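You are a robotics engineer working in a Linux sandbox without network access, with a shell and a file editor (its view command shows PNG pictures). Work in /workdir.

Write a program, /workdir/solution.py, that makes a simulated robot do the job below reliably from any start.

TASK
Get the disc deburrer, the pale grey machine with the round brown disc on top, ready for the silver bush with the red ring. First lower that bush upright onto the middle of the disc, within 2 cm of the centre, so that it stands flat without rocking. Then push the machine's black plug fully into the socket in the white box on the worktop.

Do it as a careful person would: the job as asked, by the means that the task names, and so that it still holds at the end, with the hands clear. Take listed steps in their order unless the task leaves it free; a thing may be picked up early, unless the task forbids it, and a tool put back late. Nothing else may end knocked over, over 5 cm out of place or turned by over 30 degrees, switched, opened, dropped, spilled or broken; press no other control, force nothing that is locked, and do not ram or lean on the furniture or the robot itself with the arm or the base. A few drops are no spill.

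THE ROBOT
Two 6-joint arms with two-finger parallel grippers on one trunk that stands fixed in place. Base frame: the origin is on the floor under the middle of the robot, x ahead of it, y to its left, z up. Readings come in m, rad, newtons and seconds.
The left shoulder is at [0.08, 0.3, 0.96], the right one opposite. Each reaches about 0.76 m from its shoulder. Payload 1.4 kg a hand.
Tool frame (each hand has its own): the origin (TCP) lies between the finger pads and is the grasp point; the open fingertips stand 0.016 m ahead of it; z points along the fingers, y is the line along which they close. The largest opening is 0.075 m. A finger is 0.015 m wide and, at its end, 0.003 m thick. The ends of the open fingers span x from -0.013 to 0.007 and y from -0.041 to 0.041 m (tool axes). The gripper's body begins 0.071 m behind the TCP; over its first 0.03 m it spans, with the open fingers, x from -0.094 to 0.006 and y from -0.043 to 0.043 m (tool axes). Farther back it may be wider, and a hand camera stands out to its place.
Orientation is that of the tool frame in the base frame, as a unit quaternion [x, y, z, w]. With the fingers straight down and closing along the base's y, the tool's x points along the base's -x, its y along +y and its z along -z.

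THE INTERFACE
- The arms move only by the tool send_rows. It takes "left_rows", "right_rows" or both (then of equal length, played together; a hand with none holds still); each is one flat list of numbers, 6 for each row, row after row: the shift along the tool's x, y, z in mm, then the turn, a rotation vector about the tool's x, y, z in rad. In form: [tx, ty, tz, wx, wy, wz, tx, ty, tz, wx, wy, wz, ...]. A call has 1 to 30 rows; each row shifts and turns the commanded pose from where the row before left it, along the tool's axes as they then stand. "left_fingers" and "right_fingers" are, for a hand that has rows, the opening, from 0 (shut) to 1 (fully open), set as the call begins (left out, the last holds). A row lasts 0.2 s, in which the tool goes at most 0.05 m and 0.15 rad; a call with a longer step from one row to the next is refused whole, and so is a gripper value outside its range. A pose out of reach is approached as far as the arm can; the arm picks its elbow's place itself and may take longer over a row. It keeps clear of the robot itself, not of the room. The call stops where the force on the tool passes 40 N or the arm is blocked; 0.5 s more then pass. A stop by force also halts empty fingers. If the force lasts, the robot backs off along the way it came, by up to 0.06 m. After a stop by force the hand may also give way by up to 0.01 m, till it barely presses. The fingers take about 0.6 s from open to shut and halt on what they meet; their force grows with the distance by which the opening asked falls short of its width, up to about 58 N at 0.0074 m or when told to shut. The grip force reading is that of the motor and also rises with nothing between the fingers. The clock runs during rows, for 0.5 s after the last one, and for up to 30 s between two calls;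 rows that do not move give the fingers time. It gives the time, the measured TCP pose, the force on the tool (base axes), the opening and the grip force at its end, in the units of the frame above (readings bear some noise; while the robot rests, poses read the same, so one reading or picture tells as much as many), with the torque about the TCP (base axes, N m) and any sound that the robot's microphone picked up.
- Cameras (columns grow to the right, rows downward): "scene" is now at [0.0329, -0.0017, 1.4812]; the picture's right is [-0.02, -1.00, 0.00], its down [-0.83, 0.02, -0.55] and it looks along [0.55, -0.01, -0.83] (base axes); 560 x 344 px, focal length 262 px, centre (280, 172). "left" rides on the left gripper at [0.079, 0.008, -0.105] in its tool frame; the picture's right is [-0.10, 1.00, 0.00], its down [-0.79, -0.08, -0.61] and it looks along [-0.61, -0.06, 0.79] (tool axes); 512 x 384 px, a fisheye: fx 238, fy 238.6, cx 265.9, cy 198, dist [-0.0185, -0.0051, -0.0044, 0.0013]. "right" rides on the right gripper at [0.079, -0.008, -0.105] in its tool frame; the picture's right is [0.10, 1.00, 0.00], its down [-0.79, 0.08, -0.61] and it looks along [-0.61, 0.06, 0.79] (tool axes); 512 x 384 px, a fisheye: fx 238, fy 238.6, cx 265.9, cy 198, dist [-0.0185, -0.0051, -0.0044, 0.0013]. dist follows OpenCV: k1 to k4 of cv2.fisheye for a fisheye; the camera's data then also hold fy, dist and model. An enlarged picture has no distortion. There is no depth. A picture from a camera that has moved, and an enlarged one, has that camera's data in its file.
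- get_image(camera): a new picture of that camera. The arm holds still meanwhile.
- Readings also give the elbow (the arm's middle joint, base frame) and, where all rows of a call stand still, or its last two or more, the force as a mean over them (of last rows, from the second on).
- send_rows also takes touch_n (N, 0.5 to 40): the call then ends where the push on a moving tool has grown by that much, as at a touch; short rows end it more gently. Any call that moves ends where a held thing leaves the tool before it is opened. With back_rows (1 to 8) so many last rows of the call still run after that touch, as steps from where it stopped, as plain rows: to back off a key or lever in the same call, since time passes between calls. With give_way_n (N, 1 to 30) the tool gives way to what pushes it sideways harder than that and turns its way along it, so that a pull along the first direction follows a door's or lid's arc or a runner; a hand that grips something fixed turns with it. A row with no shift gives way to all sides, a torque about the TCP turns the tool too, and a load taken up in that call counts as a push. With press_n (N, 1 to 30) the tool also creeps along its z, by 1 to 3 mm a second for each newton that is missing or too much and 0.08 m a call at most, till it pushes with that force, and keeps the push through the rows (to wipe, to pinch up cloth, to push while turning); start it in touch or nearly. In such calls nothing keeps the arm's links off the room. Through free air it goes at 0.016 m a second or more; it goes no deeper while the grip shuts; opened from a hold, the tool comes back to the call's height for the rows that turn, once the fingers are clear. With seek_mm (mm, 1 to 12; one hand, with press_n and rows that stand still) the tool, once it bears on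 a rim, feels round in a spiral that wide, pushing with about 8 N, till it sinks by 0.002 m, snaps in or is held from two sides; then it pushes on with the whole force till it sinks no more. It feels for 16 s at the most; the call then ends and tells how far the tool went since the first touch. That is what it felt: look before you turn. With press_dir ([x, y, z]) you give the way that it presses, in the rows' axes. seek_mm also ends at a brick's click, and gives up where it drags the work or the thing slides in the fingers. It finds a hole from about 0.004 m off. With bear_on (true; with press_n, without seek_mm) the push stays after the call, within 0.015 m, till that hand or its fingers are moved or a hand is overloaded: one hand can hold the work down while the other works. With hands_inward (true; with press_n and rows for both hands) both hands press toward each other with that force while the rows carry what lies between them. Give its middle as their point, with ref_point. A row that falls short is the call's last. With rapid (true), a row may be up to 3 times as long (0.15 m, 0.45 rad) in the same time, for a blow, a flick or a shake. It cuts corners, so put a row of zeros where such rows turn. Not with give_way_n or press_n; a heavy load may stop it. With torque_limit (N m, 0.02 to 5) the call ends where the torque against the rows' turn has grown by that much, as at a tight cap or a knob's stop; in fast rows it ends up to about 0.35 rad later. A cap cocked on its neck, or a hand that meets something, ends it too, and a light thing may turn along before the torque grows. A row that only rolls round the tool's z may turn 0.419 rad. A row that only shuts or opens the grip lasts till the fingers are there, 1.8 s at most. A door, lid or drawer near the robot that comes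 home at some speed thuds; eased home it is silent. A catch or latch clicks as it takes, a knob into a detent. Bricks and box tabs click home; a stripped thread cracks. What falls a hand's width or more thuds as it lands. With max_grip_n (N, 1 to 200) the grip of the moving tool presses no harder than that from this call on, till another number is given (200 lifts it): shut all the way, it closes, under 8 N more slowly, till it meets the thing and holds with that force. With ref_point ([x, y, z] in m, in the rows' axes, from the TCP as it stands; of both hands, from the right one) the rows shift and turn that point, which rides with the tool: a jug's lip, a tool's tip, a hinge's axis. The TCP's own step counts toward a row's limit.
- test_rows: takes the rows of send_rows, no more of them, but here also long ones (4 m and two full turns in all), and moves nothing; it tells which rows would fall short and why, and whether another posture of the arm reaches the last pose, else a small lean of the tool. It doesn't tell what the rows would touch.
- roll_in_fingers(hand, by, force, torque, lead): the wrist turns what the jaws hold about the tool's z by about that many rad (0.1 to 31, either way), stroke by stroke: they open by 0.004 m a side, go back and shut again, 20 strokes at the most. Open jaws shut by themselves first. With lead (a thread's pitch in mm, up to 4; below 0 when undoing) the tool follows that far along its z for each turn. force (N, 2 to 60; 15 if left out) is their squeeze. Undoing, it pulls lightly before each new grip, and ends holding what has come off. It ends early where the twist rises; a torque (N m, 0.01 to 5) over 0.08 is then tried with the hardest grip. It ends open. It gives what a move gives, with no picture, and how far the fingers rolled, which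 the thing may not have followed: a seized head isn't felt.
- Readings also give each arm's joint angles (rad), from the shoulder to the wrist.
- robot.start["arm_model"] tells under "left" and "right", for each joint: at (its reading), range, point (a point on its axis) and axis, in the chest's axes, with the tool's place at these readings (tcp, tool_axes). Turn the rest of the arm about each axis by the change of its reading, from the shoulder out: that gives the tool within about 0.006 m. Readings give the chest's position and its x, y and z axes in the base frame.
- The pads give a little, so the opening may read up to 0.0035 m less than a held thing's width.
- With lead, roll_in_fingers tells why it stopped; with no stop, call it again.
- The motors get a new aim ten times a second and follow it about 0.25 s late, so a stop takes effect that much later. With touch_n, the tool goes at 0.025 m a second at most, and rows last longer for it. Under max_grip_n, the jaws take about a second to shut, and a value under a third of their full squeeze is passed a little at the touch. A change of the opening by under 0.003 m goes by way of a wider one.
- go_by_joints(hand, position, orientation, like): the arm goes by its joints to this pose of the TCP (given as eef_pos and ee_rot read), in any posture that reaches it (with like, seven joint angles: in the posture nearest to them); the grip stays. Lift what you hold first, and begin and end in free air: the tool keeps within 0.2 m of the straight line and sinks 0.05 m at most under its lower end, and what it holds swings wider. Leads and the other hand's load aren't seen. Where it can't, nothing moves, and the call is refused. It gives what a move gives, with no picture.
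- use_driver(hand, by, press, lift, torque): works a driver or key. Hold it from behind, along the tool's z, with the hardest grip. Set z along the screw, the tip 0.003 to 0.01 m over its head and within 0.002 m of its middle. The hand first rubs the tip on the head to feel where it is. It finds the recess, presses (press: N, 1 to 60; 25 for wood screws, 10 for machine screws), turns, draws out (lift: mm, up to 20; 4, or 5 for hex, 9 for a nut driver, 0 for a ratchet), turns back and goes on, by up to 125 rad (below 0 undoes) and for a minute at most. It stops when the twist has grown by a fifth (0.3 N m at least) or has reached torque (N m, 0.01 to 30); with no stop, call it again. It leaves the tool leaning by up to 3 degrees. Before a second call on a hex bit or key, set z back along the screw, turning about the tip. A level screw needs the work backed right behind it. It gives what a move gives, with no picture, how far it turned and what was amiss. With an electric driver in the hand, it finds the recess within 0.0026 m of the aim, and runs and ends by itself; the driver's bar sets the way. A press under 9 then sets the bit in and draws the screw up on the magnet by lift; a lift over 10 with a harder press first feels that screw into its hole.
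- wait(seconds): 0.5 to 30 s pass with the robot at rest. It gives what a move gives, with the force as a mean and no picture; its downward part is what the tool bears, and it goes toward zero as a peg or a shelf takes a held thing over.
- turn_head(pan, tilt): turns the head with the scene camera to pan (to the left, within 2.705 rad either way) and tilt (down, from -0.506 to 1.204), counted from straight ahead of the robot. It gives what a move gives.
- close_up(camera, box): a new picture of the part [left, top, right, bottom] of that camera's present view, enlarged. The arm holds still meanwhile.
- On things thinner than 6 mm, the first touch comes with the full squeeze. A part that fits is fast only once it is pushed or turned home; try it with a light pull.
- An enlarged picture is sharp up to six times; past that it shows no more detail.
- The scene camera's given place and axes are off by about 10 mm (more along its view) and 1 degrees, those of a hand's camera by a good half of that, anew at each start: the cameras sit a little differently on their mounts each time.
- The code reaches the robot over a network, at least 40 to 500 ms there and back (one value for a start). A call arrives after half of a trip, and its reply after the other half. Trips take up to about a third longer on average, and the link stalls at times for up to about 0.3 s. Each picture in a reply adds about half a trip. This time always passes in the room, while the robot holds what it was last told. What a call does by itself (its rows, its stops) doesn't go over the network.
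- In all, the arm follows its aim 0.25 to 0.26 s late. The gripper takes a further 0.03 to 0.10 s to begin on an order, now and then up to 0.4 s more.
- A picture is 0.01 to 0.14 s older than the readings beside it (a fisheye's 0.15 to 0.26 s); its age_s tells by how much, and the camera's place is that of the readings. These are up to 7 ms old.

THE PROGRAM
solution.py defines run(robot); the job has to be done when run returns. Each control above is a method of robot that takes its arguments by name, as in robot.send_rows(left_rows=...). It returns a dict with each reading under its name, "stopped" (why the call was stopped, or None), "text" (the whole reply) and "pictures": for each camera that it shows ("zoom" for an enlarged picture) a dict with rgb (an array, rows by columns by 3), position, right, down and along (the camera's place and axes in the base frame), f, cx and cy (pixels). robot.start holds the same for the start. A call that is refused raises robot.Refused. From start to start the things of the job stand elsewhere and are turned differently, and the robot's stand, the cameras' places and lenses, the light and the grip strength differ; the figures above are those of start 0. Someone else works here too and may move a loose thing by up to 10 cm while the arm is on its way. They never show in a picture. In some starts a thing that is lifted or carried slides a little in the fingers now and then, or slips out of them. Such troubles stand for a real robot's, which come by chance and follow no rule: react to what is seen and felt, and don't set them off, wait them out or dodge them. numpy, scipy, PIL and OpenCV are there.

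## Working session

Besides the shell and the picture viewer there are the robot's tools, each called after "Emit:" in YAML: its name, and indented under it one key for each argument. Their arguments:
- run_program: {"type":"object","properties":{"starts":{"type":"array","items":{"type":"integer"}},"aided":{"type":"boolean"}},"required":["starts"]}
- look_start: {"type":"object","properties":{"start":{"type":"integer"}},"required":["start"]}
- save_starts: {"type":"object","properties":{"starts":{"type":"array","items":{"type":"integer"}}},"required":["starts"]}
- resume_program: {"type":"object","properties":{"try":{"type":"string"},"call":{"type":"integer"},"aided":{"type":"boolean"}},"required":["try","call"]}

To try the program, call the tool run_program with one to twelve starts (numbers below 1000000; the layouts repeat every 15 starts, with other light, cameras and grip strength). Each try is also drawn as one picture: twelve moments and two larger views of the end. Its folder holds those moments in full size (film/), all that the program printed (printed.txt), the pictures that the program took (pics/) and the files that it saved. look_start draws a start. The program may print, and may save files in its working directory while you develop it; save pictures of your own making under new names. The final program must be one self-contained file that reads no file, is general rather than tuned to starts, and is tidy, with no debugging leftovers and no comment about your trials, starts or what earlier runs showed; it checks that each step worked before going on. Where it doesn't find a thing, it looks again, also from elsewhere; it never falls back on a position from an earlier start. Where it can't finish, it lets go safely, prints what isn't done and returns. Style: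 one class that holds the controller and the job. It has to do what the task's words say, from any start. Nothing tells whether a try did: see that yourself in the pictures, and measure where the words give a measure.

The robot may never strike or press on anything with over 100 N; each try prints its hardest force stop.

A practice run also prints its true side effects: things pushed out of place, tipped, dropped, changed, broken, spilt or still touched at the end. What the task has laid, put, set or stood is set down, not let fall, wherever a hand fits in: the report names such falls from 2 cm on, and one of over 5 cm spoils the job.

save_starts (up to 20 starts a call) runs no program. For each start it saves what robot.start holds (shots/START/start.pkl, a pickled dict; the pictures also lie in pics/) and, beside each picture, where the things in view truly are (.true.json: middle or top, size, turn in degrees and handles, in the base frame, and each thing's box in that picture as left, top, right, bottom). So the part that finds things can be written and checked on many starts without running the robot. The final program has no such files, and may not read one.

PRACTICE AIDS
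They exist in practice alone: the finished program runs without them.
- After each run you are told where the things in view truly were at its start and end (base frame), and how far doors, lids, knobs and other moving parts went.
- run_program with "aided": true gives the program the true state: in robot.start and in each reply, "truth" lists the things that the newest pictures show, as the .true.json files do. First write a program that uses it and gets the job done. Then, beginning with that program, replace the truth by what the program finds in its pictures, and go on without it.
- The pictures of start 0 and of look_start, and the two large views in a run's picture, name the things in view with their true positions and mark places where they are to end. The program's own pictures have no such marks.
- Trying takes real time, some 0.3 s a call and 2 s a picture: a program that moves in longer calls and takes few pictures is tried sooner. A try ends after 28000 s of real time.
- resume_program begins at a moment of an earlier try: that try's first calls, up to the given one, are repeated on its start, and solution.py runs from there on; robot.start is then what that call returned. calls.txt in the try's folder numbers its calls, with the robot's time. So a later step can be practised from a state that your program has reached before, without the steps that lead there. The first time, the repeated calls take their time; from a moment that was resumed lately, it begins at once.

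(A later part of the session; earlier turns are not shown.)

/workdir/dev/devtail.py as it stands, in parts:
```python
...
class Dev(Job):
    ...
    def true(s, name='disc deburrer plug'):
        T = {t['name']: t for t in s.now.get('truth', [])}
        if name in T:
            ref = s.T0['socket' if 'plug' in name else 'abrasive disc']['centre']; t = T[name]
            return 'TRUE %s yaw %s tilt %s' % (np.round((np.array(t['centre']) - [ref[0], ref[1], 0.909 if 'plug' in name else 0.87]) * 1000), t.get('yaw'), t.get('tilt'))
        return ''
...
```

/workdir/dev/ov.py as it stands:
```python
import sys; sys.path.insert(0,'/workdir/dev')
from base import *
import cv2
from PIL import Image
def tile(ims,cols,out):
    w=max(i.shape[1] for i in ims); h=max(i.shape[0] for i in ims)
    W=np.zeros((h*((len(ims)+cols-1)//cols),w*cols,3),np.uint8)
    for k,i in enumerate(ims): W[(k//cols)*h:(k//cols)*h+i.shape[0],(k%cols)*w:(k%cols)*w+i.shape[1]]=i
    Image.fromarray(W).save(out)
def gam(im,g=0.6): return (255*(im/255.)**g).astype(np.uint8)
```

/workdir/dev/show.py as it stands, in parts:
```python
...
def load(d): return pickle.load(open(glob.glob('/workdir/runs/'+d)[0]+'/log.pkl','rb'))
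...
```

```bash
cd /workdir/dev; cat p2.py; cat p3.py
```

```text
# ---------------------------------------------------------------- the things (sizes in m)
G = dict(px=0.0177, py=0.0197, pz=0.012, pr=0.0056, ta=0.5, sr=0.0053, sl=0.033, sz=0.0018, s0=0.022,
         dr=0.058, hx=0.0067, gr=0.0643, gz=-0.006, gb=-0.011, mx=0.0795, my=0.0847, mt=-0.0112, mr=0.012, mc=0.0,
         bn=0.013, bb=0.0175, bh=0.057, bs=0.032, bo=0.00465, r0=0.0446, r1=0.0495, bt=0.0127)


def blobs(mask):
    """The pixels of each connected patch, the largest first."""
    count, labels, stats, _ = cv2.connectedComponentsWithStats(mask.astype(np.uint8))
    for k in sorted(range(1, count), key=lambda k: -stats[k, 4])[:8]:
        yield np.argwhere(labels == k)[:, ::-1].astype(float)


def facing(rows, eye):
    """Of a circle round an upright cylinder, the half toward the eye."""
    front = ((eye[..., None, :] - rows[..., :3]) * rows[..., 6:9]).sum(-1) > 0.25 * norm(eye[..., None, :2], axis=-1)
    return outline(rows[..., :3] + 0 * eye[..., None, :], rows[..., 3:6], rows[..., 6:9], rows[..., 9], front * rows[..., 10])


def machine_outline(eye):
    """Origin: the middle of the disc's top."""
    case = block(eye, (G['mt'] - 0.04) * Z + G['mc'] * X, (G['mx'], G['my'], 0.04), G['mr'], 30, EITHER)
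    case[..., 10] *= (case[..., 2] > -0.075) & ~shades((pose(-0.006 * Z), (0.064, 0.064, 0.006)), eye, case[..., :3])
    return joined(case, circle(0 * Z, G['dr'], 48, EITHER), circle(0 * Z, G['hx'], 12, BRIGHT),
                  facing(circle(G['gb'] * Z, G['gr'], 64, DARK), eye))


def find_discs(cam):
    """Where the middle of a round, level, brown disc may be."""
    r, g, b = np.moveaxis(cam["rgb"] / np.percentile(cam["rgb"], 90, (0, 1)), 2, 0)
    brown = (r - b > 0.13 * (r + 0.1)) & (g > 0.53 * r) & (g > 0.93 * b) & (r < 0.85)
    for pixels in blobs(cv2.morphologyEx(brown.astype(np.uint8), cv2.MORPH_OPEN, np.ones((3, 3)))):
        rim = cv2.convexHull(pixels.astype(np.float32))[:, 0]
        if len(rim) > 7 and (ray(cam, rim)[:, 2] < -0.1).all():
            eye = at(cam["pose"])
            flat = on_level(cam, rim, eye[2] - 1)[:, :2].astype(np.float32)
            middle, radius = cv2.minEnclosingCircle(flat)
            if cv2.contourArea(flat) > 0.75 * np.pi * radius ** 2:
                place = eye + (np.r_[middle, eye[2] - 1] - eye) * G['dr'] / radius
                if 0.6 < place[2] < 1.25:
                    yield place


def find_machine(cam, expected, sigma, span=0.04):
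    """The machine, from the white nut in the middle of its disc, within span of where it is expected."""
    pixels, eye = scale(cam, at(expected)), at(cam["pose"])
    brown = (cam["rgb"][..., 0] - cam["rgb"][..., 2]) / (cam["rgb"][..., 0] + 25)
    nut = cv2.GaussianBlur(brown, (0, 0), 0.012 * pixels) - cv2.GaussianBlur(brown, (0, 0), 0.002 * pixels)
    nut *= cv2.GaussianBlur(cam["grey"], (0, 0), 0.002 * pixels) > cv2.GaussianBlur(cam["grey"], (0, 0), 0.012 * pixels)
    spots = peaks(nut, 0.01 * pixels, 0.03)
    spots = spots[norm(spots - project(cam, at(expected)), axis=1) < span * pixels][:4]
    places = eye + ray(cam, spots)[:, None] * (norm(at(expected) - eye) + np.linspace(-span, span, 9))[:, None]
    tilts = about(cam["pose"][:3, 0], np.array([-1.5, -0.75, 0, 0.75, 1.5]) * np.degrees(sigma[3]))
    turns = about(Z, np.array([-1.5, -0.75, 0, 0.75, 1.5]) * np.degrees(sigma[5]))
    poses = pose(places.reshape(-1, 1, 1, 3), tilts[:, None] @ turns @ axes(expected)).reshape(-1, 4, 4)
    guesses = [expected] + (likeliest(cam, machine_outline, poses, 4, 0.002) if len(poses) else [])
    return max((fit(cam, machine_outline, P, sigma, 0.006, expected) for P in guesses), key=merit)


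def peaks(image, apart, least):
    """The pixels where an image has a local maximum, the highest first."""
    spots = np.argwhere((image == cv2.dilate(image, np.ones((int(apart) | 1,) * 2))) & (image > least))
    return spots[np.argsort(-image[tuple(spots.T)]), ::-1].astype(float)


def socket_outline(eye):
    """Origin: the middle of the plate's top; the holes lie along y."""
    rim = block(eye, -0.005 * Z, (0.042, 0.042, 0.005), 0.003, 24, EITHER)
    rim[..., 10] *= (rim[..., 2] > -0.004) & (np.abs(rim[..., 5]) < 0.5)
    holes = [circle(side * 0.0095 * Y, 0.0028, 16, DARK) for side in (1, -1)]
    return joined(rim, circle(0 * Z, 0.02485, 48, LINE), *holes)


def find_socket(cam, expected, sigma, span=0.05):
    """The socket, from a pair of dark spots on a light ground, within span of where it is expected."""
    pixels, eye, grey = scale(cam, at(expected)), at(cam["pose"]), np.log(cam["grey"])
    disc = cv2.getStructuringElement(cv2.MORPH_ELLIPSE, (int(0.011 * pixels) | 1,) * 2)
    ground = cv2.morphologyEx(grey, cv2.MORPH_CLOSE, disc)
    dark = cv2.GaussianBlur(ground - grey, (0, 0), 0.001 * pixels) * (ground > np.percentile(grey, 98) - 0.6)
    spots = peaks(dark, 0.005 * pixels, 0.03)
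    spots = spots[norm(spots - project(cam, at(expected)), axis=1) < (span + 0.01) * pixels][:150]
    rays, poses = ray(cam, spots), []
    for tilt in about(cam["pose"][:3, 0], np.array([-1.5, -0.75, 0, 0.75, 1.5]) * np.degrees(sigma[3])):
        R = tilt @ axes(expected)
        flat = rays / np.maximum(-rays @ R[:, 2:], 0.02)
        a, b = np.triu_indices(len(flat), 1)
        line = (flat[a] - flat[b]) @ R
        places = eye + (flat[a] + flat[b]) / 2 * 0.019 / norm(line, axis=1, keepdims=True)
        angles = (np.degrees(np.arctan2(line[:, 1], line[:, 0])) % 180) - 90
        off = places - at(expected)
        near = (norm(off, axis=1) < span) & (np.abs(off[:, 2]) < 0.06) & (np.abs(angles) < 3 * np.degrees(sigma[5]) + 5)
        poses += list(pose(places[near], R @ about(Z, angles[near])))
    guesses = [expected] + (likeliest(cam, socket_outline, np.array(poses), 4) if poses else [])
    return max((fit(cam, socket_outline, P, sigma, 0.004, expected) for P in guesses), key=merit)


def bush_outline(eye):
    """Origin: the middle of the foot."""
    bands = [facing(circle(h * Z, G['bn'], 32, RED), eye) for h in (G['r0'], G['r1'])]
    bands[0][..., 6:9], bands[1][..., 6:9] = -Z, Z
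    top = joined(circle(G['bh'] * Z, G['bo'], 12, DARK), circle(G['bh'] * Z, G['bt'], 24, EITHER))
    top = outline(top[:, :3] + 0 * eye[..., None, :], top[:, 3:6], top[:, 6:9], top[:, 9],
                  eye[..., 2:] - G['bh'] > 0.15 * norm(eye, axis=-1, keepdims=True))
    return joined(rod(eye, 0.002 * Z, G['bs'] * Z, G['bb'], 12, EITHER), rod(eye, 0.04 * Z, 0.055 * Z, G['bn'], 8, EITHER),
                  facing(circle(0.0005 * Z, G['bb'], 32, EITHER), eye), top, *bands)


def find_bush(cam, poses, sigma):
    """The likeliest of these poses of the bush: red on its ring, and neither above nor below it."""
    toward = apply(inv(poses), at(cam["pose"]))
    around = about(Z, np.degrees(np.arctan2(toward[:, 1:2], toward[:, :1])) + (-45, -20, 0, 20, 45)) @ X * G['bn']
    below, ring, above = [project(cam, apply(poses, around + h * Z)) for h in (0.041, 0.047, 0.053)]
    red = sample(cam["red"], ring)
    band = np.minimum(red - sample(cam["red"], below), red - sample(cam["red"], above)).mean(1) * within(cam, ring).all(1)
    poses = poses[band > max(0.06, 0.5 * band.max())]
    guesses = likeliest(cam, bush_outline, poses, 4) if len(poses) else []
    return max((fit(cam, bush_outline, P, sigma, 0.004) for P in guesses), key=merit, default=NOTHING)


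def find_bin(cam, table, R, height=0.09):
    """A box, turned like R, round the largest red thing on the worktop."""
    for pixels in blobs(cam["red"] > 0.3):
        ends = [on_level(cam, pixels, z) @ R for z in (table, table + height)]
        low, high = np.max([e.min(0) for e in ends], 0)[:2], np.min([e.max(0) for e in ends], 0)[:2]
        if (high - low > 0.05).all():
            return [(pose(np.r_[(R @ np.r_[low + high, 0])[:2] / 2, table + height / 2], R), np.r_[high - low, height] / 2)]
    return []


def plug_body(eye, n=5):
    half = np.array([G['px'], G['py'], G['pz']]); inner = half - G['pr']
    parts = [block(eye, 0 * Z, half, G['pr'], n, EITHER)]
    for side, along in ((X, Y), (-X, Y), (Y, X), (-Y, X)):
        middle = inner * (side + Z) + G['pr'] * (np.sin(G['ta']) * side + np.cos(G['ta']) * Z)
        shown = ((eye - middle) @ side > 0.25 * norm(eye, axis=-1)) & (eye[..., 2] - middle[2] > 0.15 * norm(eye, axis=-1))
        points = np.linspace(middle - inner * along, middle + inner * along, n) + 0 * eye[..., None, :]
        parts.append(outline(points, along, side - Z, BRIGHT, 0.6 * shown[..., None]))
    return joined(*parts)


def plug_stub(eye):
    stub = rod(eye, -G['s0'] * Y + G['sz'] * Z, -G['sl'] * Y + G['sz'] * Z, G['sr'], 7, EITHER)
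    stub[..., 10] *= ~shades((np.eye(4), (G['px'], G['py'], G['pz'])), eye, stub[..., :3])
    return stub


def plug_outline(eye):
    body = plug_body(eye, 16)
    body[..., 10] *= ~shades((pose(-0.028 * Y + G['sz'] * Z), (0.005, 0.009, 0.005)), eye, body[..., :3])
    return joined(body, plug_stub(eye))


def find_plug(cam, places, white):
    ring = 0.011 * about(Z, np.arange(8) * 45) @ X
    uv = project(cam, places[:, None] + ring + 0.012 * Z)
    top = sample(cam["rgb"], uv) / white
    level = top.mean(-1)
    like = (level > 0.18) & (level < 0.6) & (np.ptp(top, axis=-1) < 0.16 * level) & within(cam, uv)
    like &= np.abs(np.log(level / np.median(level, 1, keepdims=True) + 1e-9)) < 0.12
    places = places[like.sum(1) >= 6]
    if not len(places):
        return [NOTHING], 0
    poses = pose(places[:, None], about(Z, np.arange(0, 180, 10))).reshape(-1, 4, 4)
    sigma = spread((0.005, 0.005, 0.0012), (3, 3, 10))
    fits = [fit(cam, plug_outline, P @ pose(0 * Z, about(Z, a)), sigma, 0.003) for P in likeliest(cam, plug_body, poses, 5) for a in (0, 90, 180, 270)]
    return sorted(fits, key=merit, reverse=True), len(places)


def find_fingertip(cam, tip, direction):
    """The pixel where a dark finger ends, near the tip's expected place."""
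    uv, pixels = project(cam, tip), scale(cam, tip)
    along = unit(project(cam, tip + 0.001 * direction) - uv)
    off = norm(np.dstack(np.indices(cam["grey"].shape)[::-1]) - uv, axis=2) / pixels
    dark, light = np.percentile(cam["grey"][off < 0.022], [2, 70])
    for finger in blobs((cam["grey"] < (dark + light) / 2) & (off < 0.04) & (light > 2 * dark)):
        end = finger[finger @ along > (finger @ along).max() - 0.001 * pixels]
        return end.mean(0) + along * ((end @ along).max() - end.mean(0) @ along)


# ---------------------------------------------------------------- the arm and the hand

JOINTS = [0, 1, 3, 4, 5, 6]                         # the readings that are real joints
STIFFNESS = np.array([80, 80, 80, 10, 10, 10.0])    # N m / rad
FULL = 0.075                                        # the widest opening


def hand_pose(place, azimuth, lean, roll=0):
    """Fingers leaning forward from straight down, toward the azimuth; without roll they close level (degrees)."""
    return pose(place, about(Z, azimuth) @ about(X, roll) @ about(-Y, lean) @ np.diag([-1.0, 1, -1]))


def heading(direction):
    return np.degrees(np.arctan2(direction[..., 1], direction[..., 0]))


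def tilt(P):
    return np.degrees(np.arccos(np.clip(P[..., 2, 2], -1, 1)))


def levelled(P):
    """P set upright by the least turn."""
    axis = np.cross(P[..., :3, 2], Z)
    return moved(P, 0, unit(axis) * np.radians(tilt(P))[..., None])


def forward(arm, q):
    """The tool's pose and Jacobian at joint angles q."""
    P, points, lines = np.eye(4), [], []
    for k in range(6):
        points.append(apply(P, arm["point"][k]) + 0 * q[..., :3])
        lines.append(axes(P) @ arm["axis"][k] + 0 * q[..., :3])
        R = turn((q[..., k, None] - arm["at"][k]) * arm["axis"][k])
        P = P @ pose(arm["point"][k] - R @ arm["point"][k], R)
    P, points, lines = P @ arm["tool"], np.stack(points, -2), np.stack(lines, -2)
    return P, np.concatenate([np.cross(lines, at(P)[..., None, :] - points), lines], -1).swapaxes(-1, -2)


def solve(arm, goals):
    """Joint angles for these poses, and how far (rad) they stay from their limits: negative where out of reach."""
    low, high = arm["range"].T + [[0, 0, 0.3, 0, 0, 0], [0] * 6]
    q, weight = arm["at"] + 0 * at(goals)[..., :1], np.array([1, 1, 1, 0.2, 0.2, 0.2])
    for _ in range(25):
        P, J = forward(arm, q)
        miss, J = twist(P, goals) * weight, J * weight[:, None]
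        step = np.linalg.solve(J.swapaxes(-1, -2) @ J + 1e-4 * np.eye(6), J.swapaxes(-1, -2) @ miss[..., None])[..., 0]
        q = np.clip(q + step / np.maximum(1, np.abs(step).max(-1, keepdims=True) / 0.4), low, high)
    return q, np.minimum(q - low, high - q).min(-1) - 50 * norm(miss, axis=-1)


def hand_points(width):
    """Points on the fingers, the gripper's body and its camera, in the tool frame."""
    z, share, outer, side = grid(np.linspace(0.016, -0.06, 9), (0, 0.33, 0.67, 1), (0, 1), (1, -1)).T
    back = np.interp(z, (-0.045, -0.035, 0.016), (-0.093, -0.06, -0.005))
    fingers = np.stack([0.007 + share * (back - 0.007), side * outer * (0.008 - 0.31 * z), z], 1)
    body = grid((-0.094, -0.044, 0.006), (-0.045, 0, 0.045), (-0.071, -0.1, -0.15))
    points = np.vstack([fingers, body, grid((0.071, 0.093), (-0.02, 0.02), (-0.101, -0.123)), [[0.04, 0, -0.112]]])
    return points + np.multiply.outer(width, np.outer(np.r_[side, np.zeros(len(points) - len(side))], Y / 2))


def clearance(poses, width, boxes):
    points = apply(poses, hand_points(width))
    return np.min([distance(box, points).min(-1) for box in boxes], 0)


def arm_model(start, hand):
    model, chest = start["arm_model"][hand], pose(start["chest position"], np.transpose(start["chest axes"]))
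    part = {key: np.array(model[key], float)[JOINTS] for key in ("at", "range", "point", "axis")}
    tool = pose(model["tcp"], Rotation.from_matrix(np.transpose(model["tool_axes"])).as_matrix())
    return dict(part, point=apply(chest, part["point"]), axis=unit(part["axis"] @ axes(chest).T), tool=chest @ tool)
```

```bash
cd /workdir/dev; cat p4.py; cat devtail.py; cat exp1.py
```

```text
class Job:
    """Moves both arms and does the job. Places are given in the frame that the head's camera sees."""

    def __init__(self, robot):
        self.robot, self.now = robot, dict(robot.start)
        self.wide = robot.start["pictures"]["scene"]
        hands = ("left", "right")
        self.arm = {hand: arm_model(robot.start, hand) for hand in hands}
        self.aim = {hand: self.read(hand) for hand in hands}        # the commanded pose
        self.home = dict(self.aim)
        self.fisheye = {hand: robot.start["pictures"][hand] for hand in hands}
        self.mount = {hand: inv(self.read(hand)) @ camera(self.fisheye[hand])["pose"] for hand in hands}
        self.lens_shift = {hand: np.zeros(3) for hand in hands}     # where its camera truly sits on the hand
        self.fault = {hand: np.zeros(9) for hand in hands}          # errors of six joints and of the frame's origin
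        self.doubt = {hand: np.diag(np.r_[np.radians([1, 1, 1.5, 3.5, 3, 2.5]), [0.015] * 3] ** 2) for hand in hands}
        self.boxes = {}

    # ------------------------------------------------------------ moving

    def read(self, hand):
        return pose(self.now[hand + "_eef_pos"], Rotation.from_quat(self.now[hand + "_ee_rot"]).as_matrix())

    def joints(self, hand):
        return np.array(self.now[hand + "_joint angles"])[JOINTS]

    def width(self, hand):
        return self.now[hand + "_gripper_width"]

    def effect(self, hand, q):
        """How the nine errors shift and turn the tool."""
        return np.hstack([forward(self.arm[hand], q)[1], np.eye(6, 3)])

    def where(self, hand):
        """The tool's pose, corrected by what its camera has seen."""
        off = self.effect(hand, self.joints(hand)) @ self.fault[hand]
        return moved(self.read(hand), off[:3], off[3:])

    def send(self, hand, aims, opening=None, **options):
        """Play one row to each of these commanded poses. Tells whether all were played."""
        if opening is not None:
            options[hand + "_fingers"] = float(np.clip(opening / FULL, 0, 1))
        for first in range(0, len(aims), 30):
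            part, before = np.array(aims[first:first + 30]), self.joints(hand)
            steps = twist(np.eye(4), inv(np.concatenate([[self.aim[hand]], part[:-1]])) @ part)
            reply = self.robot.send_rows(**{hand + "_rows": (steps * spread(1000, np.degrees(1))).ravel().tolist()}, **options)
            self.now.update(reply)
            self.doubt[hand] += np.diag(np.r_[0.03 * (self.joints(hand) - before), 0, 0, 0] ** 2)
            if reply["stopped"] or any("out of reach" in key for key in reply):
                self.aim[hand] = self.read(hand)
                return False
            self.aim[hand] = part[-1]
        return True

    def glide(self, hand, aims, speed=0.15, **options):
        """Take the command through these poses on straight lines, easing in and out, and rest."""
        rows = [self.aim[hand]]
        for aim in aims:
            way = twist(rows[-1], aim)
            seconds = 1.5 * max(norm(way[:3]) / speed, norm(way[3:]) / min(0.65, 6 * speed), 0.1)
            share = np.linspace(0, 1, int(seconds / 0.2) + 2)[1:, None]
            share = share ** 2 * (3 - 2 * share)
            rows += list(moved(rows[-1], share * way[:3], share * way[3:]))
        return self.send(hand, rows[1:] + rows[-1:], **options)

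    def aim_for(self, hand, goal):
        """The reading at which the tool truly stands at the goal."""
        off = self.effect(hand, solve(self.arm[hand], goal)[0]) @ self.fault[hand]
        return moved(goal, -off[:3], -off[3:])

    def go(self, hand, *goals, **options):
        return self.glide(hand, [self.aim_for(hand, goal) for goal in goals], **options)

    def settle(self, hand, goal, within=0.0015, tries=6, point=np.zeros(3), speed=0.05):
        """Lead the command beyond the goal till the soft joints have brought a point of the tool there."""
        for done in range(tries + 1):
            miss = twist(self.where(hand) @ pose(point), goal @ pose(point))
            if norm(miss[:3]) < within and norm(miss[3:]) < 0.02:
                return True
            aim = moved(self.aim[hand] @ pose(point), miss[:3], miss[3:]) @ pose(-point)
            if done == tries or norm(at(aim) - at(self.aim_for(hand, goal))) > 0.04 or not self.glide(hand, [aim], speed):
                return False

    def fingers(self, hand, opening, **options):
        self.send(hand, [self.aim[hand]] * 4, opening, **options)
        return self.width(hand)

    def springs(self, hand, force, point):
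        """How far the command must lead the tool for a point of it to push with this force."""
        J = forward(self.arm[hand], self.joints(hand))[1]
        return J @ (J.T @ np.r_[force, np.cross(axes(self.read(hand)) @ point, force)] / STIFFNESS)

    # ------------------------------------------------------------ looking

    def close_up(self, name, low, high, size):
        low, high = np.clip(low, 0, size - 20), np.clip(high, 20, size)
        box = [int(v) for v in np.r_[low, np.maximum(high, low + 20)]]
        return camera(self.robot.close_up(camera=name, box=box)["pictures"]["zoom"])

    def head_view(self, point, span):
        """An enlarged picture from the head, span metres wide round a point."""
        cam = camera(self.wide)
        half = span / 2 * scale(cam, point) * cam["size"] / cam["size"][0]
        return self.close_up("scene", project(cam, point) - half, project(cam, point) + half, cam["size"])

    def face(self, pan, down):
        self.now.update(self.robot.turn_head(pan=float(pan), tilt=float(down)))
        self.wide = self.robot.get_image(camera="scene")["pictures"]["scene"]

    def hand_view(self, hand, points, margin=0.012):
        """An enlarged picture from a hand that takes in these points."""
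        lens, shift = self.fisheye[hand], pose(self.lens_shift[hand])
        seen = apply(inv(self.where(hand) @ shift @ self.mount[hand]), np.atleast_2d(points))
        angles = np.arccos(unit(seen)[:, 2:]) * unit(seen[:, :2])
        uv, pad = [lens["cx"], lens["cy"]] + lens["f"] * angles, lens["f"] * margin / norm(seen, axis=1, keepdims=True)
        low, high = (uv - pad).min(0), (uv + pad).max(0)
        size = np.array(lens["rgb"].shape[1::-1])
        half = np.clip((high - low).max() / 2, 45, 160)
        middle = np.clip((low + high) / 2, half, size - half)
        cam = self.close_up(hand, middle - half, middle + half, size)
        cam["pose"] = self.where(hand) @ shift @ inv(self.read(hand)) @ cam["pose"]
        return cam

    def calibrate(self, hand, side):
        """Find where the camera sits on the hand, from the open fingertips against the light room."""
        for lean, azimuth in ((70, 0), (75, 20), (75, -20), (65, 35)):
            self.go(hand, hand_pose([0.46, side * 0.28, self.table + 0.23], side * azimuth, lean), opening=FULL)
            tips = apply(self.where(hand), grid([0.007], np.array([-1, 1]) * (self.width(hand) / 2 + 0.0015), [0.016]))
            cam = self.hand_view(hand, tips, 0.025)
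            spots = [find_fingertip(cam, tip, axes(self.where(hand)) @ [0.4, 0, 1]) for tip in tips]
            if all(spot is not None for spot in spots):
                across = np.array([np.eye(3) - np.outer(d, d) for d in ray(cam, np.array(spots))])
                eye = np.linalg.solve(across.sum(0), (across @ tips[..., None]).sum(0)[:, 0])
                if norm(across @ (tips - eye)[..., None], axis=1).max() < 0.0015 and norm(eye - at(cam["pose"])) < 0.03:
                    self.lens_shift[hand] = (eye - at(cam["pose"])) @ axes(self.where(hand))
                    return
        raise RuntimeError(f"the {hand} camera does not show the fingertips")

    def bearings(self, hand, cam, finder, known):
        """Correct the hand's pose, and this picture's, by a fixed thing whose pose is known."""
        doubt = self.doubt[hand] + np.diag(np.r_[np.radians([0.1, 0.1, 0.1, 0.4, 0.3, 0.3]), [0.0015] * 3] ** 2)
        before, H = self.where(hand), self.effect(hand, self.joints(hand))
        H[:3] += np.cross(H[3:].T, at(known) - at(before)).T
        sigma = np.sqrt(np.diag(H @ doubt @ H.T)) + spread(0.004, 1)
        found = finder(cam, known, sigma, min(0.08, 2.5 * sigma[:3].max() + 0.01))
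        if found["score"] < 0.5 or found["shown"] < 0.3:
            return False
        noise = inv(found["info"] + np.diag(spread(0.1, 30) ** -2.0)) + np.diag(spread(0.0002, 0.3) ** 2)
        gain = doubt @ H.T @ inv(H @ doubt @ H.T + noise)
        self.fault[hand] += gain @ twist(found["pose"], known)
        self.doubt[hand] = doubt - gain @ H @ doubt
        cam["pose"] = self.where(hand) @ inv(before) @ cam["pose"]
        return True

    def survey(self):
        """Find the machine, the socket and the bin from the head."""
        for pan, down in ((None, None), (0, 0.8), (0.6, 0.8), (-0.6, 0.8), (0, 0.45), (1.2, 0.8), (-1.2, 0.8)):
            if pan is not None:
                self.face(pan, down)
            for disc in find_discs(camera(self.wide)):
                way = disc - 0.05 * Z - self.wide["position"]
                self.face(np.radians(heading(way)), np.arctan2(-way[2], norm(way[:2])))
                if self.survey_round(disc):
                    return
        raise RuntimeError("the deburrer and its socket are not to be seen")

    def survey_round(self, disc):
        whole = self.head_view(disc - 0.05 * Z, 0.8)
        socket = find_socket(whole, pose(disc - 0.057 * Z), spread((0.3, 0.3, 0.03), (1.5, 1.5, 30)), 0.3)
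        if socket["score"] < 0.3:
            return False
        socket = find_socket(self.head_view(at(socket["pose"]), 0.25), socket["pose"], spread(0.02, (1.5, 1.5, 5)), 0.03)
        if socket["score"] < 0.55:
            return False
        self.socket = levelled(socket["pose"])
        self.table, R = self.socket[2, 3] - 0.039, axes(self.socket)
        cam = self.head_view(disc - 0.03 * Z, 0.4)
        disc = on_level(cam, project(cam, disc), self.table + 0.096)
        machine = find_machine(cam, pose(disc, R), spread((0.02, 0.02, 0.002), (1, 1, 3)), 0.03)
        if machine["score"] < 0.5:
            return False
        self.machine = levelled(machine["pose"])
        self.boxes = dict(table=(pose([*at(self.machine)[:2], self.table - 0.05]), (0.11, 0.6, 0.05)),
                          socket=(self.socket @ pose(-0.0195 * Z), (0.042, 0.042, 0.0195)),
                          case=(self.machine @ pose(-0.0535 * Z), (0.08, 0.085, 0.0425)),
                          disc=(self.machine @ pose(-0.005 * Z), (0.06, 0.06, 0.005)))
        self.boxes.update(zip(["bin"], find_bin(whole, self.table, R)))
        return True

    def raise_hand(self, hand):
        self.glide(hand, [hand_pose(at(self.home[hand]) + [-0.025, 0, 0.095], 0, 15)])

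    def park(self, hand):
        """Take a hand back over the things, to beside its place at the start."""
        here = self.where(hand)
        side = np.sign(self.home[hand][1, 3])
        clear = hand_pose([0.42, side * 0.3, self.table + 0.22], 0, 50)
        self.go(hand, moved(here, max(0, self.table + 0.2 - here[2, 3]) * Z - 0.04 * unit(here[:3, 2] * [1, 1, 0])), clear)


# ================= dev only
import pickle as _pk, time as _tm
np.set_printoptions(precision=1, suppress=True, linewidth=170)
_LOG = []
_PICS = []
def _mm(t): return np.round(t * [1000, 1000, 1000, 57.3, 57.3, 57.3][:len(t)], 1)
_camera = camera
def camera(p):
    c = _camera(p); c['raw'] = p['rgb']; return c
_fit = fit
def _logged(name):
    f = globals()[name]
    def g(cam, *a, **k):
        r = f(cam, *a, **k)
        if not any(cam['raw'] is p for p in _PICS): _PICS.append(cam['raw'])
        _LOG.append(dict(fn=name, pic=[cam['raw'] is p for p in _PICS].index(True), cam={k: cam[k] for k in ('pose', 'f', 'centre', 'screens')},
                         args=[x if not (isinstance(x, np.ndarray) and x.size > 200000) else None for x in a], kw=k, out=r, t=_JOB[0].now['time_s'], truth=_JOB[0].now.get('truth'), tag=_JOB[0].tag))
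        return r
    globals()[name] = g
for _n in ('find_socket', 'find_machine', 'find_bush', 'find_plug', 'find_held_plug'):
    if _n in globals(): _logged(_n)
_JOB = [None]
class Dev(Job):
    tag = ''
    def __init__(s, robot):
        _JOB[0] = s; s.lines = []; s.moves = []; super().__init__(robot)
    def say(s, *a, loud=False):
        line = '%5.1f ' % s.now['time_s'] + ' '.join(str(x) for x in a)
        s.lines.append(line)
        if loud: print(line)
    def send(s, hand, aims, opening=None, **o):
        ok = super().send(hand, aims, opening, **o)
        s.moves.append((hand, s.aim[hand], s.read(hand), s.where(hand), s.joints(hand), s.now[hand + '_ft_force'], s.width(hand), s.now['time_s']))
        if not ok or 'hear' in s.now['text'] or 'sound' in s.now['text']: s.say('SEND', hand, ok, s.now['stopped'], [l for l in s.now['text'].split('\n') if 'reach' in l or 'sound' in l or 'hear' in l or 'command' in l], loud=True)
        return ok
    def settle(s, hand, goal, *a, **k):
        n = len(s.moves); ok = super().settle(hand, goal, *a, **k)
        s.say('settle', hand, ok, len(s.moves) - n, _mm(twist(goal, s.where(hand))), 'lead', _mm(twist(s.read(hand), s.aim[hand])))
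        return ok
    def bearings(s, hand, cam, finder, known):
        b = s.where(hand); ok = super().bearings(hand, cam, finder, known)
        s.say('bearings', hand, ok, '%.2f %.2f' % (_LOG[-1]['out']['score'], _LOG[-1]['out']['shown']), _mm(twist(b, s.where(hand))))
        return ok
    def true(s, name='disc deburrer plug'):
        T = {t['name']: t for t in s.now.get('truth', [])}
        if name in T:
            ref = s.T0['socket' if 'plug' in name else 'abrasive disc']['centre']; t = T[name]
            return 'TRUE %s yaw %s tilt %s' % (np.round((np.array(t['centre']) - [ref[0], ref[1], 0.909 if 'plug' in name else 0.87]) * 1000), t.get('yaw'), t.get('tilt'))
        return ''
    def close_up(s, name, low, high, size):
        low, high = np.clip(low, 0, size - 20), np.clip(high, 20, size)
        r = s.robot.close_up(camera=name, box=[int(v) for v in np.r_[low, np.maximum(high, low + 20)]])
        if 'truth' in r: s.now['truth'] = r['truth']
        return camera(r['pictures']['zoom'])
    def snap(s, cam, tag):
        _PICS.append(cam['raw']); _LOG.append(dict(fn='snap', pic=len(_PICS) - 1, cam={k: cam[k] for k in ('pose', 'f', 'centre', 'screens')}, args=[], kw={}, out=None, t=s.now['time_s'], truth=s.now.get('truth'), tag=tag))
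    def dump(s):
        state = {k: v for k, v in s.__dict__.items() if k not in ('robot', 'now')}
        _pk.dump(dict(log=_LOG, pics=_PICS, state=state), open('log.pkl', 'wb'))
        open('lines.txt', 'w').write('\n'.join(s.lines) + '\n')
def run(robot):
    job = Dev(robot)
    job.T0 = {t['name']: t for t in robot.start.get('truth', [])}
    try:
        main(job)
    finally:
        job.dump()
def plug_look(job, tag):
    h='right'; job.tag=tag
    cam=job.hand_view(h, np.vstack([apply(job.socket, grid((-0.042,0.042),(-0.042,0.042),[0])), at(job.plug)+grid((-.03,.03),(-.03,.03),(-.012,.012))]),0.01)
    job.bearings(h,cam,find_socket,job.socket)
    return cam
def find(job,cam,centre,span,z):
    cam['screens']=[job.boxes['socket'],job.boxes['case']]
    white=np.median(sample(cam['rgb'],project(cam,apply(job.socket,0.033*about(Z,np.arange(12)*30)@X))),0)
    F,n=find_plug(cam,grid(np.arange(-span,span,0.003)+centre[0],np.arange(-span,span,0.003)+centre[1],[z]),white)
    f=F[0]
    if f['pose'] is not None:
        job.say('plug %.2f'%f['score'],_mm(at(f['pose'])-at(job.socket)-0.0103*Z),'yaw %.0f tilt %.0f'%(heading(f['pose'][:3,0]),tilt(f['pose'])),job.true(),loud=True)
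    return f['pose']
def main(job):
    h='right'
    job.survey(); S=at(job.socket)
    cam=job.head_view(S+0.05*X,0.3); job.plug=find(job,cam,S+0.09*X,0.08,job.table+0.0312)
    job.raise_hand(h); job.calibrate(h,-1); job.say('lens',_mm(job.lens_shift[h]))
    job.go(h,hand_pose(S+[-0.01,-0.03,0.13],0,42))
    cam=job.hand_view(h,S,0.11); job.bearings(h,cam,find_socket,job.socket)
    e=heading(-job.plug[:3,1]); az,lean,kind=PLAN[round(e/6)*6] if round(e/6)*6 in PLAN else min(PLAN.items(),key=lambda kv:abs(kv[0]-e))[1]
    u=about(Z,az)@X
    job.go(h,hand_pose(at(job.plug)+0.06*Z-0.02*u,az,lean),opening=0.066)
    job.plug=find(job,plug_look(job,'pre'),at(job.plug),0.06,job.table+0.0312)
    c=at(job.plug)-0.003*u+0.011*Z+(-0.0065*job.plug[:3,1] if kind=='B' else 0)
    g=hand_pose(c,az,lean)
    job.go(h,moved(g,0.035*Z),opening=0.066 if kind=='B' else 0.056); job.settle(h,moved(g,0.035*Z),0.002,3)
    job.plug=find(job,plug_look(job,'near'),at(job.plug),0.06,job.table+0.0312)
    c=at(job.plug)-0.003*u+0.011*Z+(-0.0065*job.plug[:3,1] if kind=='B' else 0)
    g=hand_pose(c,az,lean)
    job.settle(h,g)
    job.snap(plug_look(job,'at'),'at'); job.say(job.true(),loud=True)
    w=job.fingers(h,0,max_grip_n=20); w=job.fingers(h,0); job.snap(plug_look(job,'grip'),'grip'); job.say('width',w,job.true(),loud=True)
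    H=inv(job.where(h))@job.plug
    job.go(h,moved(g,0.02*Z-0.005*u),moved(g,0.055*Z-0.015*u),speed=0.06); job.snap(plug_look(job,'lift'),'lift'); job.say('lift',job.width(h),job.true(),loud=True)
    for az2 in TURNS[kind]:
        T=pose(S+[-0.0,0,0.0312],about(Z,az2-az)@axes(levelled(job.plug)))
        g=T@inv(H)
        job.go(h,moved(g,0.02*Z),speed=0.08); job.plug2=T; 
        cam=job.hand_view(h,np.vstack([apply(job.socket, grid((-0.042,0.042),(-0.042,0.042),[0])),at(T)+0.04*Z])); job.tag='over%d'%az2; job.bearings(h,cam,find_socket,job.socket)
        job.say('over',az2,_mm(twist(moved(g,0.02*Z),job.where(h))),job.now['right_ft_force'],job.true(),loud=True)
    job.settle(h,moved(g,-0.003*Z),tries=3)
    job.plug=T; job.snap(plug_look(job,'down'),'down'); job.say('down',job.true(),loud=True)
    job.fingers(h,0.068); job.snap(plug_look(job,'open'),'open'); job.say('open',job.true(),loud=True)
    job.go(h,moved(g,0.04*Z),speed=0.06); job.now.update(job.robot.wait(seconds=3))
    find(job,plug_look(job,'left'),at(T),0.04,S[2]+0.0312)
PLAN={-78:(12,42,'B'),-167:(13,35,'A'),137:(0,38,'D'),-99:(0,48,'B'),24:(24,35,'A')}
TURNS=dict(B=[10,40,70],A=[0],D=[0,-25])
```

View /workdir/runs/013_start8/film.png

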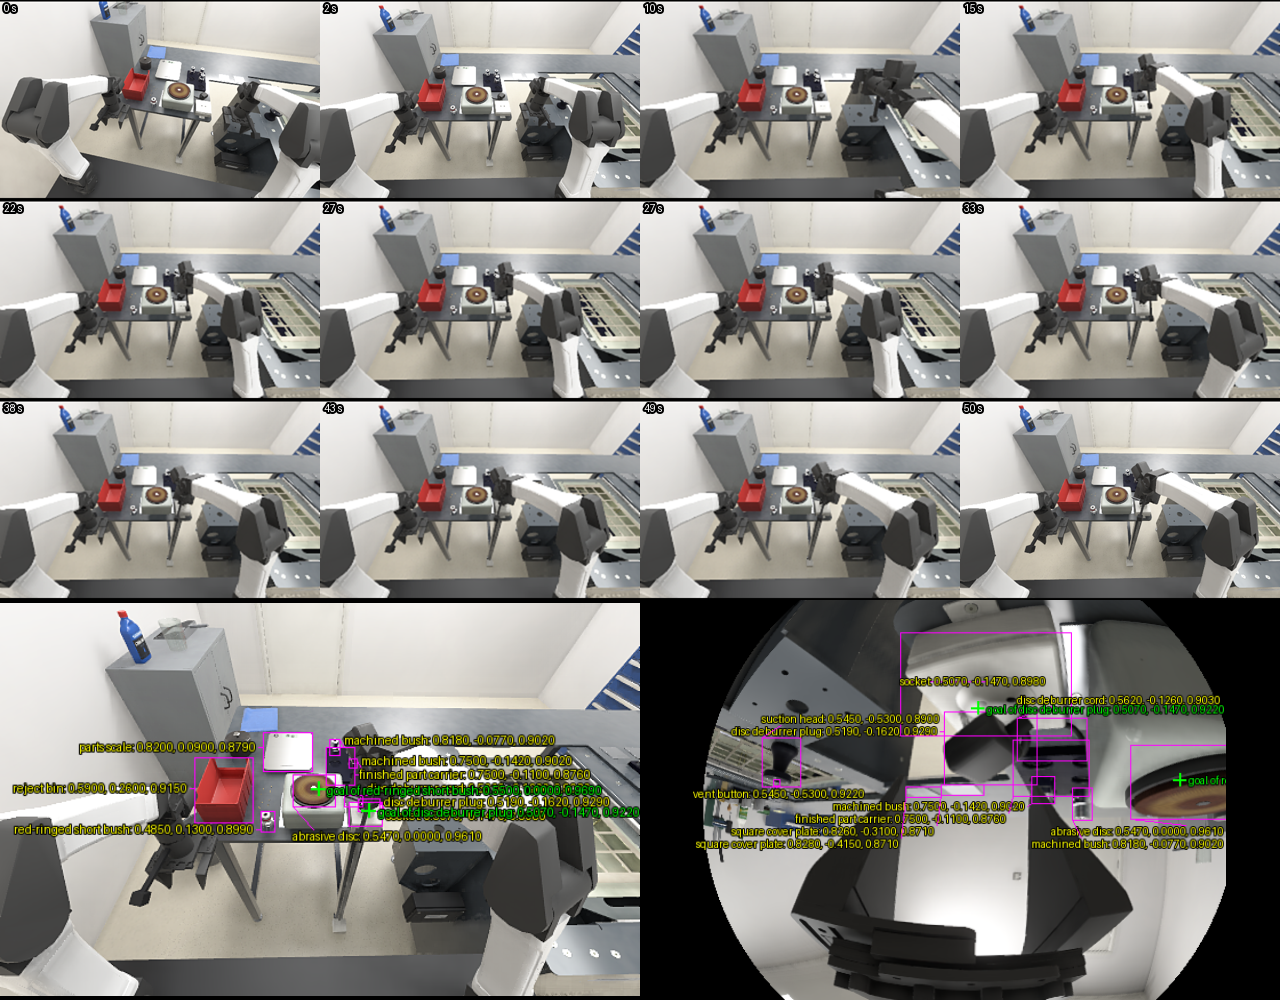

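```bash
cd /workdir/dev; cat dv.py show.py data.py; cat t_bush.py; cat t_reach.py; python3 - <<'E'
import json
for s in range(15):
    T=json.load(open(f'/workdir/shots/{s}/pics/000_scene.true.json'))
    T=T if isinstance(T,list) else T.get('things',T)
    if s==0:
        for t in T: print(t)
E
```

```text
import pickle, sys, time
exec(open('/workdir/dev/p1.py').read()); exec(open('/workdir/dev/p2.py').read()); exec(open('/workdir/dev/p3.py').read())
from ov import tile, gam
from data import truth, pics
np.set_printoptions(precision=2,suppress=True,linewidth=170)
def crop(rgb,cam,c,items,ppm=2.4,n=220,flip=False,g=0.7):
    u=project(cam,c); k=ppm*1000/scale(cam,c)
    M=np.array([[k,0,0],[0,k,0]],float)*(-1 if flip else 1); M[:,2]=n/2-M[:,:2]@u
    im=gam(cv2.warpAffine(rgb,M,(n,n),flags=cv2.INTER_CUBIC),g)
    for shape,P,col in items:
        _,uv,_,_,_,w,_=seen_as(cam,shape,P)
        for q in uv[w>0]@M[:,:2].T+M[:,2]:
            cv2.circle(im,tuple(int(round(x*16)) for x in q),10,col,-1,cv2.LINE_AA,4)
    return im
def yaw(P): return np.degrees(np.arctan2(P[1,0],P[0,0]))
def tune(keys,items,shape,sigma,rounds=3,step=0.0008,reach=0.0015,steps={},**kw):
    """items: [cam,P]"""
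    def ev(keep=False):
        tot=0
        for it in items:
            f=fit(it[0],shape,it[1],sigma,reach,prior=it[2] if len(it)>2 else None,**kw); tot+=f['score']
            if keep: it[1]=f['pose']
        return tot/len(items)
    best=ev(True)
    for r in range(rounds):
        for k in keys:
            for d in(1,-1):
                d*=steps.get(k,step)/2**r; mv=False
                while True:
                    G[k]+=d; s=ev()
                    if s>best+3e-4: best=ev(True); mv=True
                    else: G[k]-=d; break
                if mv: break
        print('%.3f'%best,{k:round(G[k]*1000,2) for k in keys},flush=True)
# show.py run_dir [fn substr] [first:last] : tiles the logged fits
exec(open('/workdir/dev/dv.py').read())
import glob
SH=dict(find_socket='socket_outline',find_machine='machine_outline',find_bush='bush_outline',find_plug='plug_outline',find_held_plug='held_outline')
def load(d): return pickle.load(open(glob.glob('/workdir/runs/'+d)[0]+'/log.pkl','rb'))
def camof(L,e):
    c=e['cam']; R=axes(c['pose'])
    cam=camera(dict(rgb=L['pics'][e['pic']],right=R[:,0],down=R[:,1],along=R[:,2],position=at(c['pose']),f=c['f'],cx=c['centre'][0],cy=c['centre'][1])); cam['screens']=c['screens']; return cam
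def picture(L,k,size=360,marks=True):
    rgb=L['pics'][k]; im=gam(rgb,0.7).copy(); txt=''
    for e in L['log']:
        if e['pic']!=k: continue
        o=e['out']; o=o[0][0] if isinstance(o,tuple) else o
        txt=txt or '%d t%.0f %s'%(k,e['t'],e['tag'])
        if o and o['pose'] is not None:
            txt+=' %s%.2f'%(e['fn'][5],o['score'])
            _,uv,_,_,_,w,_=seen_as(camof(L,e),globals()[SH[e['fn']]],o['pose'])
            for q in uv[w>0]*marks: cv2.circle(im,tuple(int(round(x*16)) for x in q),16,(0,255,0) if e['fn'] in('find_socket','find_machine') else (255,0,255),-1,cv2.LINE_AA,4)
    if rgb.shape[0]!=344: im=im[::-1,::-1]
    im=cv2.resize(im,None,fx=size/im.shape[1],fy=size/im.shape[1],interpolation=cv2.INTER_AREA).copy()
    cv2.putText(im,txt,(3,14),0,0.45,(0,0,0),3); cv2.putText(im,txt,(3,14),0,0.45,(255,255,0),1)
    return im
if __name__=='__main__':
    ims=[]; size=int(sys.argv[1])
    for spec in sys.argv[2:]:
        d,_,sel=spec.partition('@'); L=load(d); ks=list(range(len(L['pics'])))
        if sel: ks=eval('ks[%s]'%sel) if ':' in sel else [ks[int(i)] for i in sel.split(',')]
        ims+=[picture(L,k,size) for k in ks]
    tile(ims,max(1,min(len(ims),1300//size)),'/workdir/dev/t.png')
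import sys; sys.path.insert(0,'/workdir/dev')
import pickle, json, glob, numpy as np
from ov import tile, gam
np.set_printoptions(precision=2,suppress=True,linewidth=170)
def truth(s):
    return {t['name']:t for t in json.load(open(f'/workdir/shots/{s%15}/pics/000_scene.true.json'))['things']}
def pics(tags,run='012'):
    for d in sorted(glob.glob(f'/workdir/runs/{run}_start*')):
        s=int(d.split('start')[-1])
        for p in pickle.load(open(d+'/log.pkl','rb')):
            if p['tag'] in tags: yield s,p,truth(s)
exec(open('/workdir/dev/dv.py').read())
N='red-ringed short bush'
def items():
    for s,p,T in pics(['llook','lpre']):
        U=[t for t in p['r']['truth'] if t['name']==N]; U=U[0] if U else T[N]
        yield s,p,camera(p),pose(np.r_[U['centre'][:2],0.87]),True
    for s in range(1,13):
        o=pickle.load(open(f'../runs/004_start{s}/out.pkl','rb')); p=o[N]; p['tag']='scene'
        yield s,p,camera(p),pose(np.r_[truth(s)[N]['centre'][:2],0.87]),False
def run(show):
  its=[];ims=[]
  for s,p,cam,U,hand in items():
    t=time.time()
    if hand: poses=pose(at(U)+grid(np.arange(-.04,.04,.004),np.arange(-.03,.03,.002),np.arange(-.03,.03,.002)))
    else: poses=pose(at(U)+grid(np.arange(-.06,.06,.002),np.arange(-.06,.06,.002),[0]))
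    f=find_bush(cam,poses,spread(0.01,4) if hand else spread((0.01,0.01,0.01),1))
    if f['pose'] is None: print(s,p['tag'],'none'); continue
    if show: print(s,p['tag'],'%.1fs %.2f %.2f'%(time.time()-t,f['score'],f['shown']),twist(U,f['pose'])*[1000,1000,1000,57.3,57.3,57.3])
    its.append([cam,f['pose'],f['pose']])
    ims.append(crop(p['rgb'],cam,at(f['pose'])+0.03*Z,[(bush_outline,f['pose'],(0,255,0))],ppm=3.2,n=240,flip=hand,g=0.9))
  tile(ims[:10]+ims[-10:],5,'t.png'); return its
its=run(False)
tune(['r0','r1','bh','bn','bt','bo','bs'],its,bush_outline,spread(0.01,4),step=0.0006,reach=0.0015,rounds=3)
run(True)
exec(open('/workdir/dev/dv.py').read())
arm=arm_model(pickle.load(open('../shots/0/start.pkl','rb')),'right')
AZ=np.arange(-100,130,10); LE=np.arange(0,65,5)
def boxes(S):
    return [(pose(S-0.0195*Z),(0.043,0.043,0.0195)),(pose(np.r_[S[0]+0.0425,S[1]+0.147,0.9125]),(0.0775,0.088,0.0425)),
     (pose(np.r_[S[0]+0.04,S[1]+0.147,0.955]),(0.06,0.06,0.012)),(pose(np.r_[S[0]+0.04,S[1]+0.147,0.99]),(0.03,0.03,0.035)),
     (pose(np.r_[S[0]+0.4-0.067,S[1]+0.5-0.05,0.85]),(0.4,0.5,0.02))]
def row(place,S,w,need=0.005,ms=0.12):
    g=grid(AZ,LE); P=hand_pose(place,g[:,0],g[:,1])
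    ok=(np.minimum(slack(arm,P),slack(arm,moved(P,0.02*Z)))>ms)
    cl=clearance(P,w,boxes(S))
    ok=(ok&(cl>need)).reshape(len(AZ),-1)
    return ' '.join('%2d-%2d'%(LE[o].min(),LE[o].max()) if o.any() else '  .  ' for o in ok)
print(' '*16,' '.join('%5d'%a for a in AZ))
for s in range(15):
    T=truth(s); S=np.r_[T['socket']['centre'][:2],0.909]; P=T['disc deburrer plug']
    print('%2d plug  %5d  '%(s,(P['yaw']-90+180)%360-180),row(np.r_[P['centre'][:2],0.908],S,0.052))
for sx,sy in((0.507,-0.147),(0.557,-0.097),(0.557,-0.147),(0.607,-0.147),(0.607,-0.197)):
    S=np.array([sx,sy,0.909])
    print('seat %.3f %.3f'%(sx,sy),row(S+0.022*Z,S,0.04,0.002))
    print('plate           ',row(S+0.036*Z,S,0.052))
    print('plate front     ',row(S+[-0.02,-0.01,0.036],S,0.052))
    print('table           ',row(S+[0.075,-0.015,0],S,0.052))
{'name': 'red-ringed short bush', 'centre': [0.512, 0.123, 0.899], 'size': [0.035, 0.035, 0.057], 'yaw': 118.0, 'tilt': 0, 'foot_top_z': [0.87, 0.927], 'box': [219, 132, 233, 153]}
{'name': 'abrasive disc', 'centre': [0.597, 0.0, 0.961], 'moves': 'turns', 'axis': [0.0, 0.0, 1.0], 'pivot': [0.597, 0.0, 0.955], 'now': 0.0, 'shut_open': [0.0, 360.0], 'box': [248, 89, 289, 119]}
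{'name': 'disc deburrer plug', 'centre': [0.632, -0.117, 0.891], 'size': [0.036, 0.04, 0.043], 'yaw': -1.0, 'tilt': 2, 'foot_top_z': [0.869, 0.914], 'box': [299, 104, 317, 116]}
{'name': 'socket', 'centre': [0.557, -0.147, 0.898], 'size': [0.084, 0.084, 0.022], 'yaw': 90.0, 'tilt': 0, 'foot_top_z': [0.887, 0.909], 'box': [303, 116, 335, 139]}
{'name': 'reject bin', 'centre': [0.64, 0.26, 0.915], 'size': [0.12, 0.19, 0.09], 'yaw': 90.0, 'tilt': 0, 'foot_top_z': [0.87, 0.96], 'handles': [[0.732, 0.26, 0.915]], 'box': [150, 75, 208, 140]}
{'name': 'disc deburrer cord', 'centre': [0.642, -0.142, 0.889], 'corners': [[0.635, -0.175, 0.905], [0.637, -0.176, 0.898], [0.655, -0.088, 0.89], [0.655, -0.088, 0.89]], 'top_z': 0.914, 'box': [298, 106, 326, 115]}
{'name': 'suction head', 'centre': [0.595, -0.53, 0.89], 'size': [0.057, 0.057, 0.06], 'yaw': 90.0, 'tilt': 0, 'foot_top_z': [0.86, 0.92], 'box': [425, 118, 445, 132]}
{'name': 'vent button', 'centre': [0.595, -0.53, 0.922], 'handles': [[0.595, -0.53, 0.925]], 'moves': 'slides', 'axis': [0.0, 0.0, -1.0], 'now': -0.0, 'shut_open': [0.0, 0.003]}
{'name': 'machined bush', 'centre': [0.8, -0.142, 0.902], 'size': [0.035, 0.035, 0.058], 'yaw': 90.0, 'tilt': 0, 'foot_top_z': [0.873, 0.931], 'box': [303, 66, 314, 84]}
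{'name': 'finished part carrier', 'centre': [0.8, -0.11, 0.876], 'size': [0.127, 0.185, 0.013], 'yaw': 90.0, 'tilt': 0, 'foot_top_z': [0.87, 0.883], 'box': [280, 64, 320, 101]}
```

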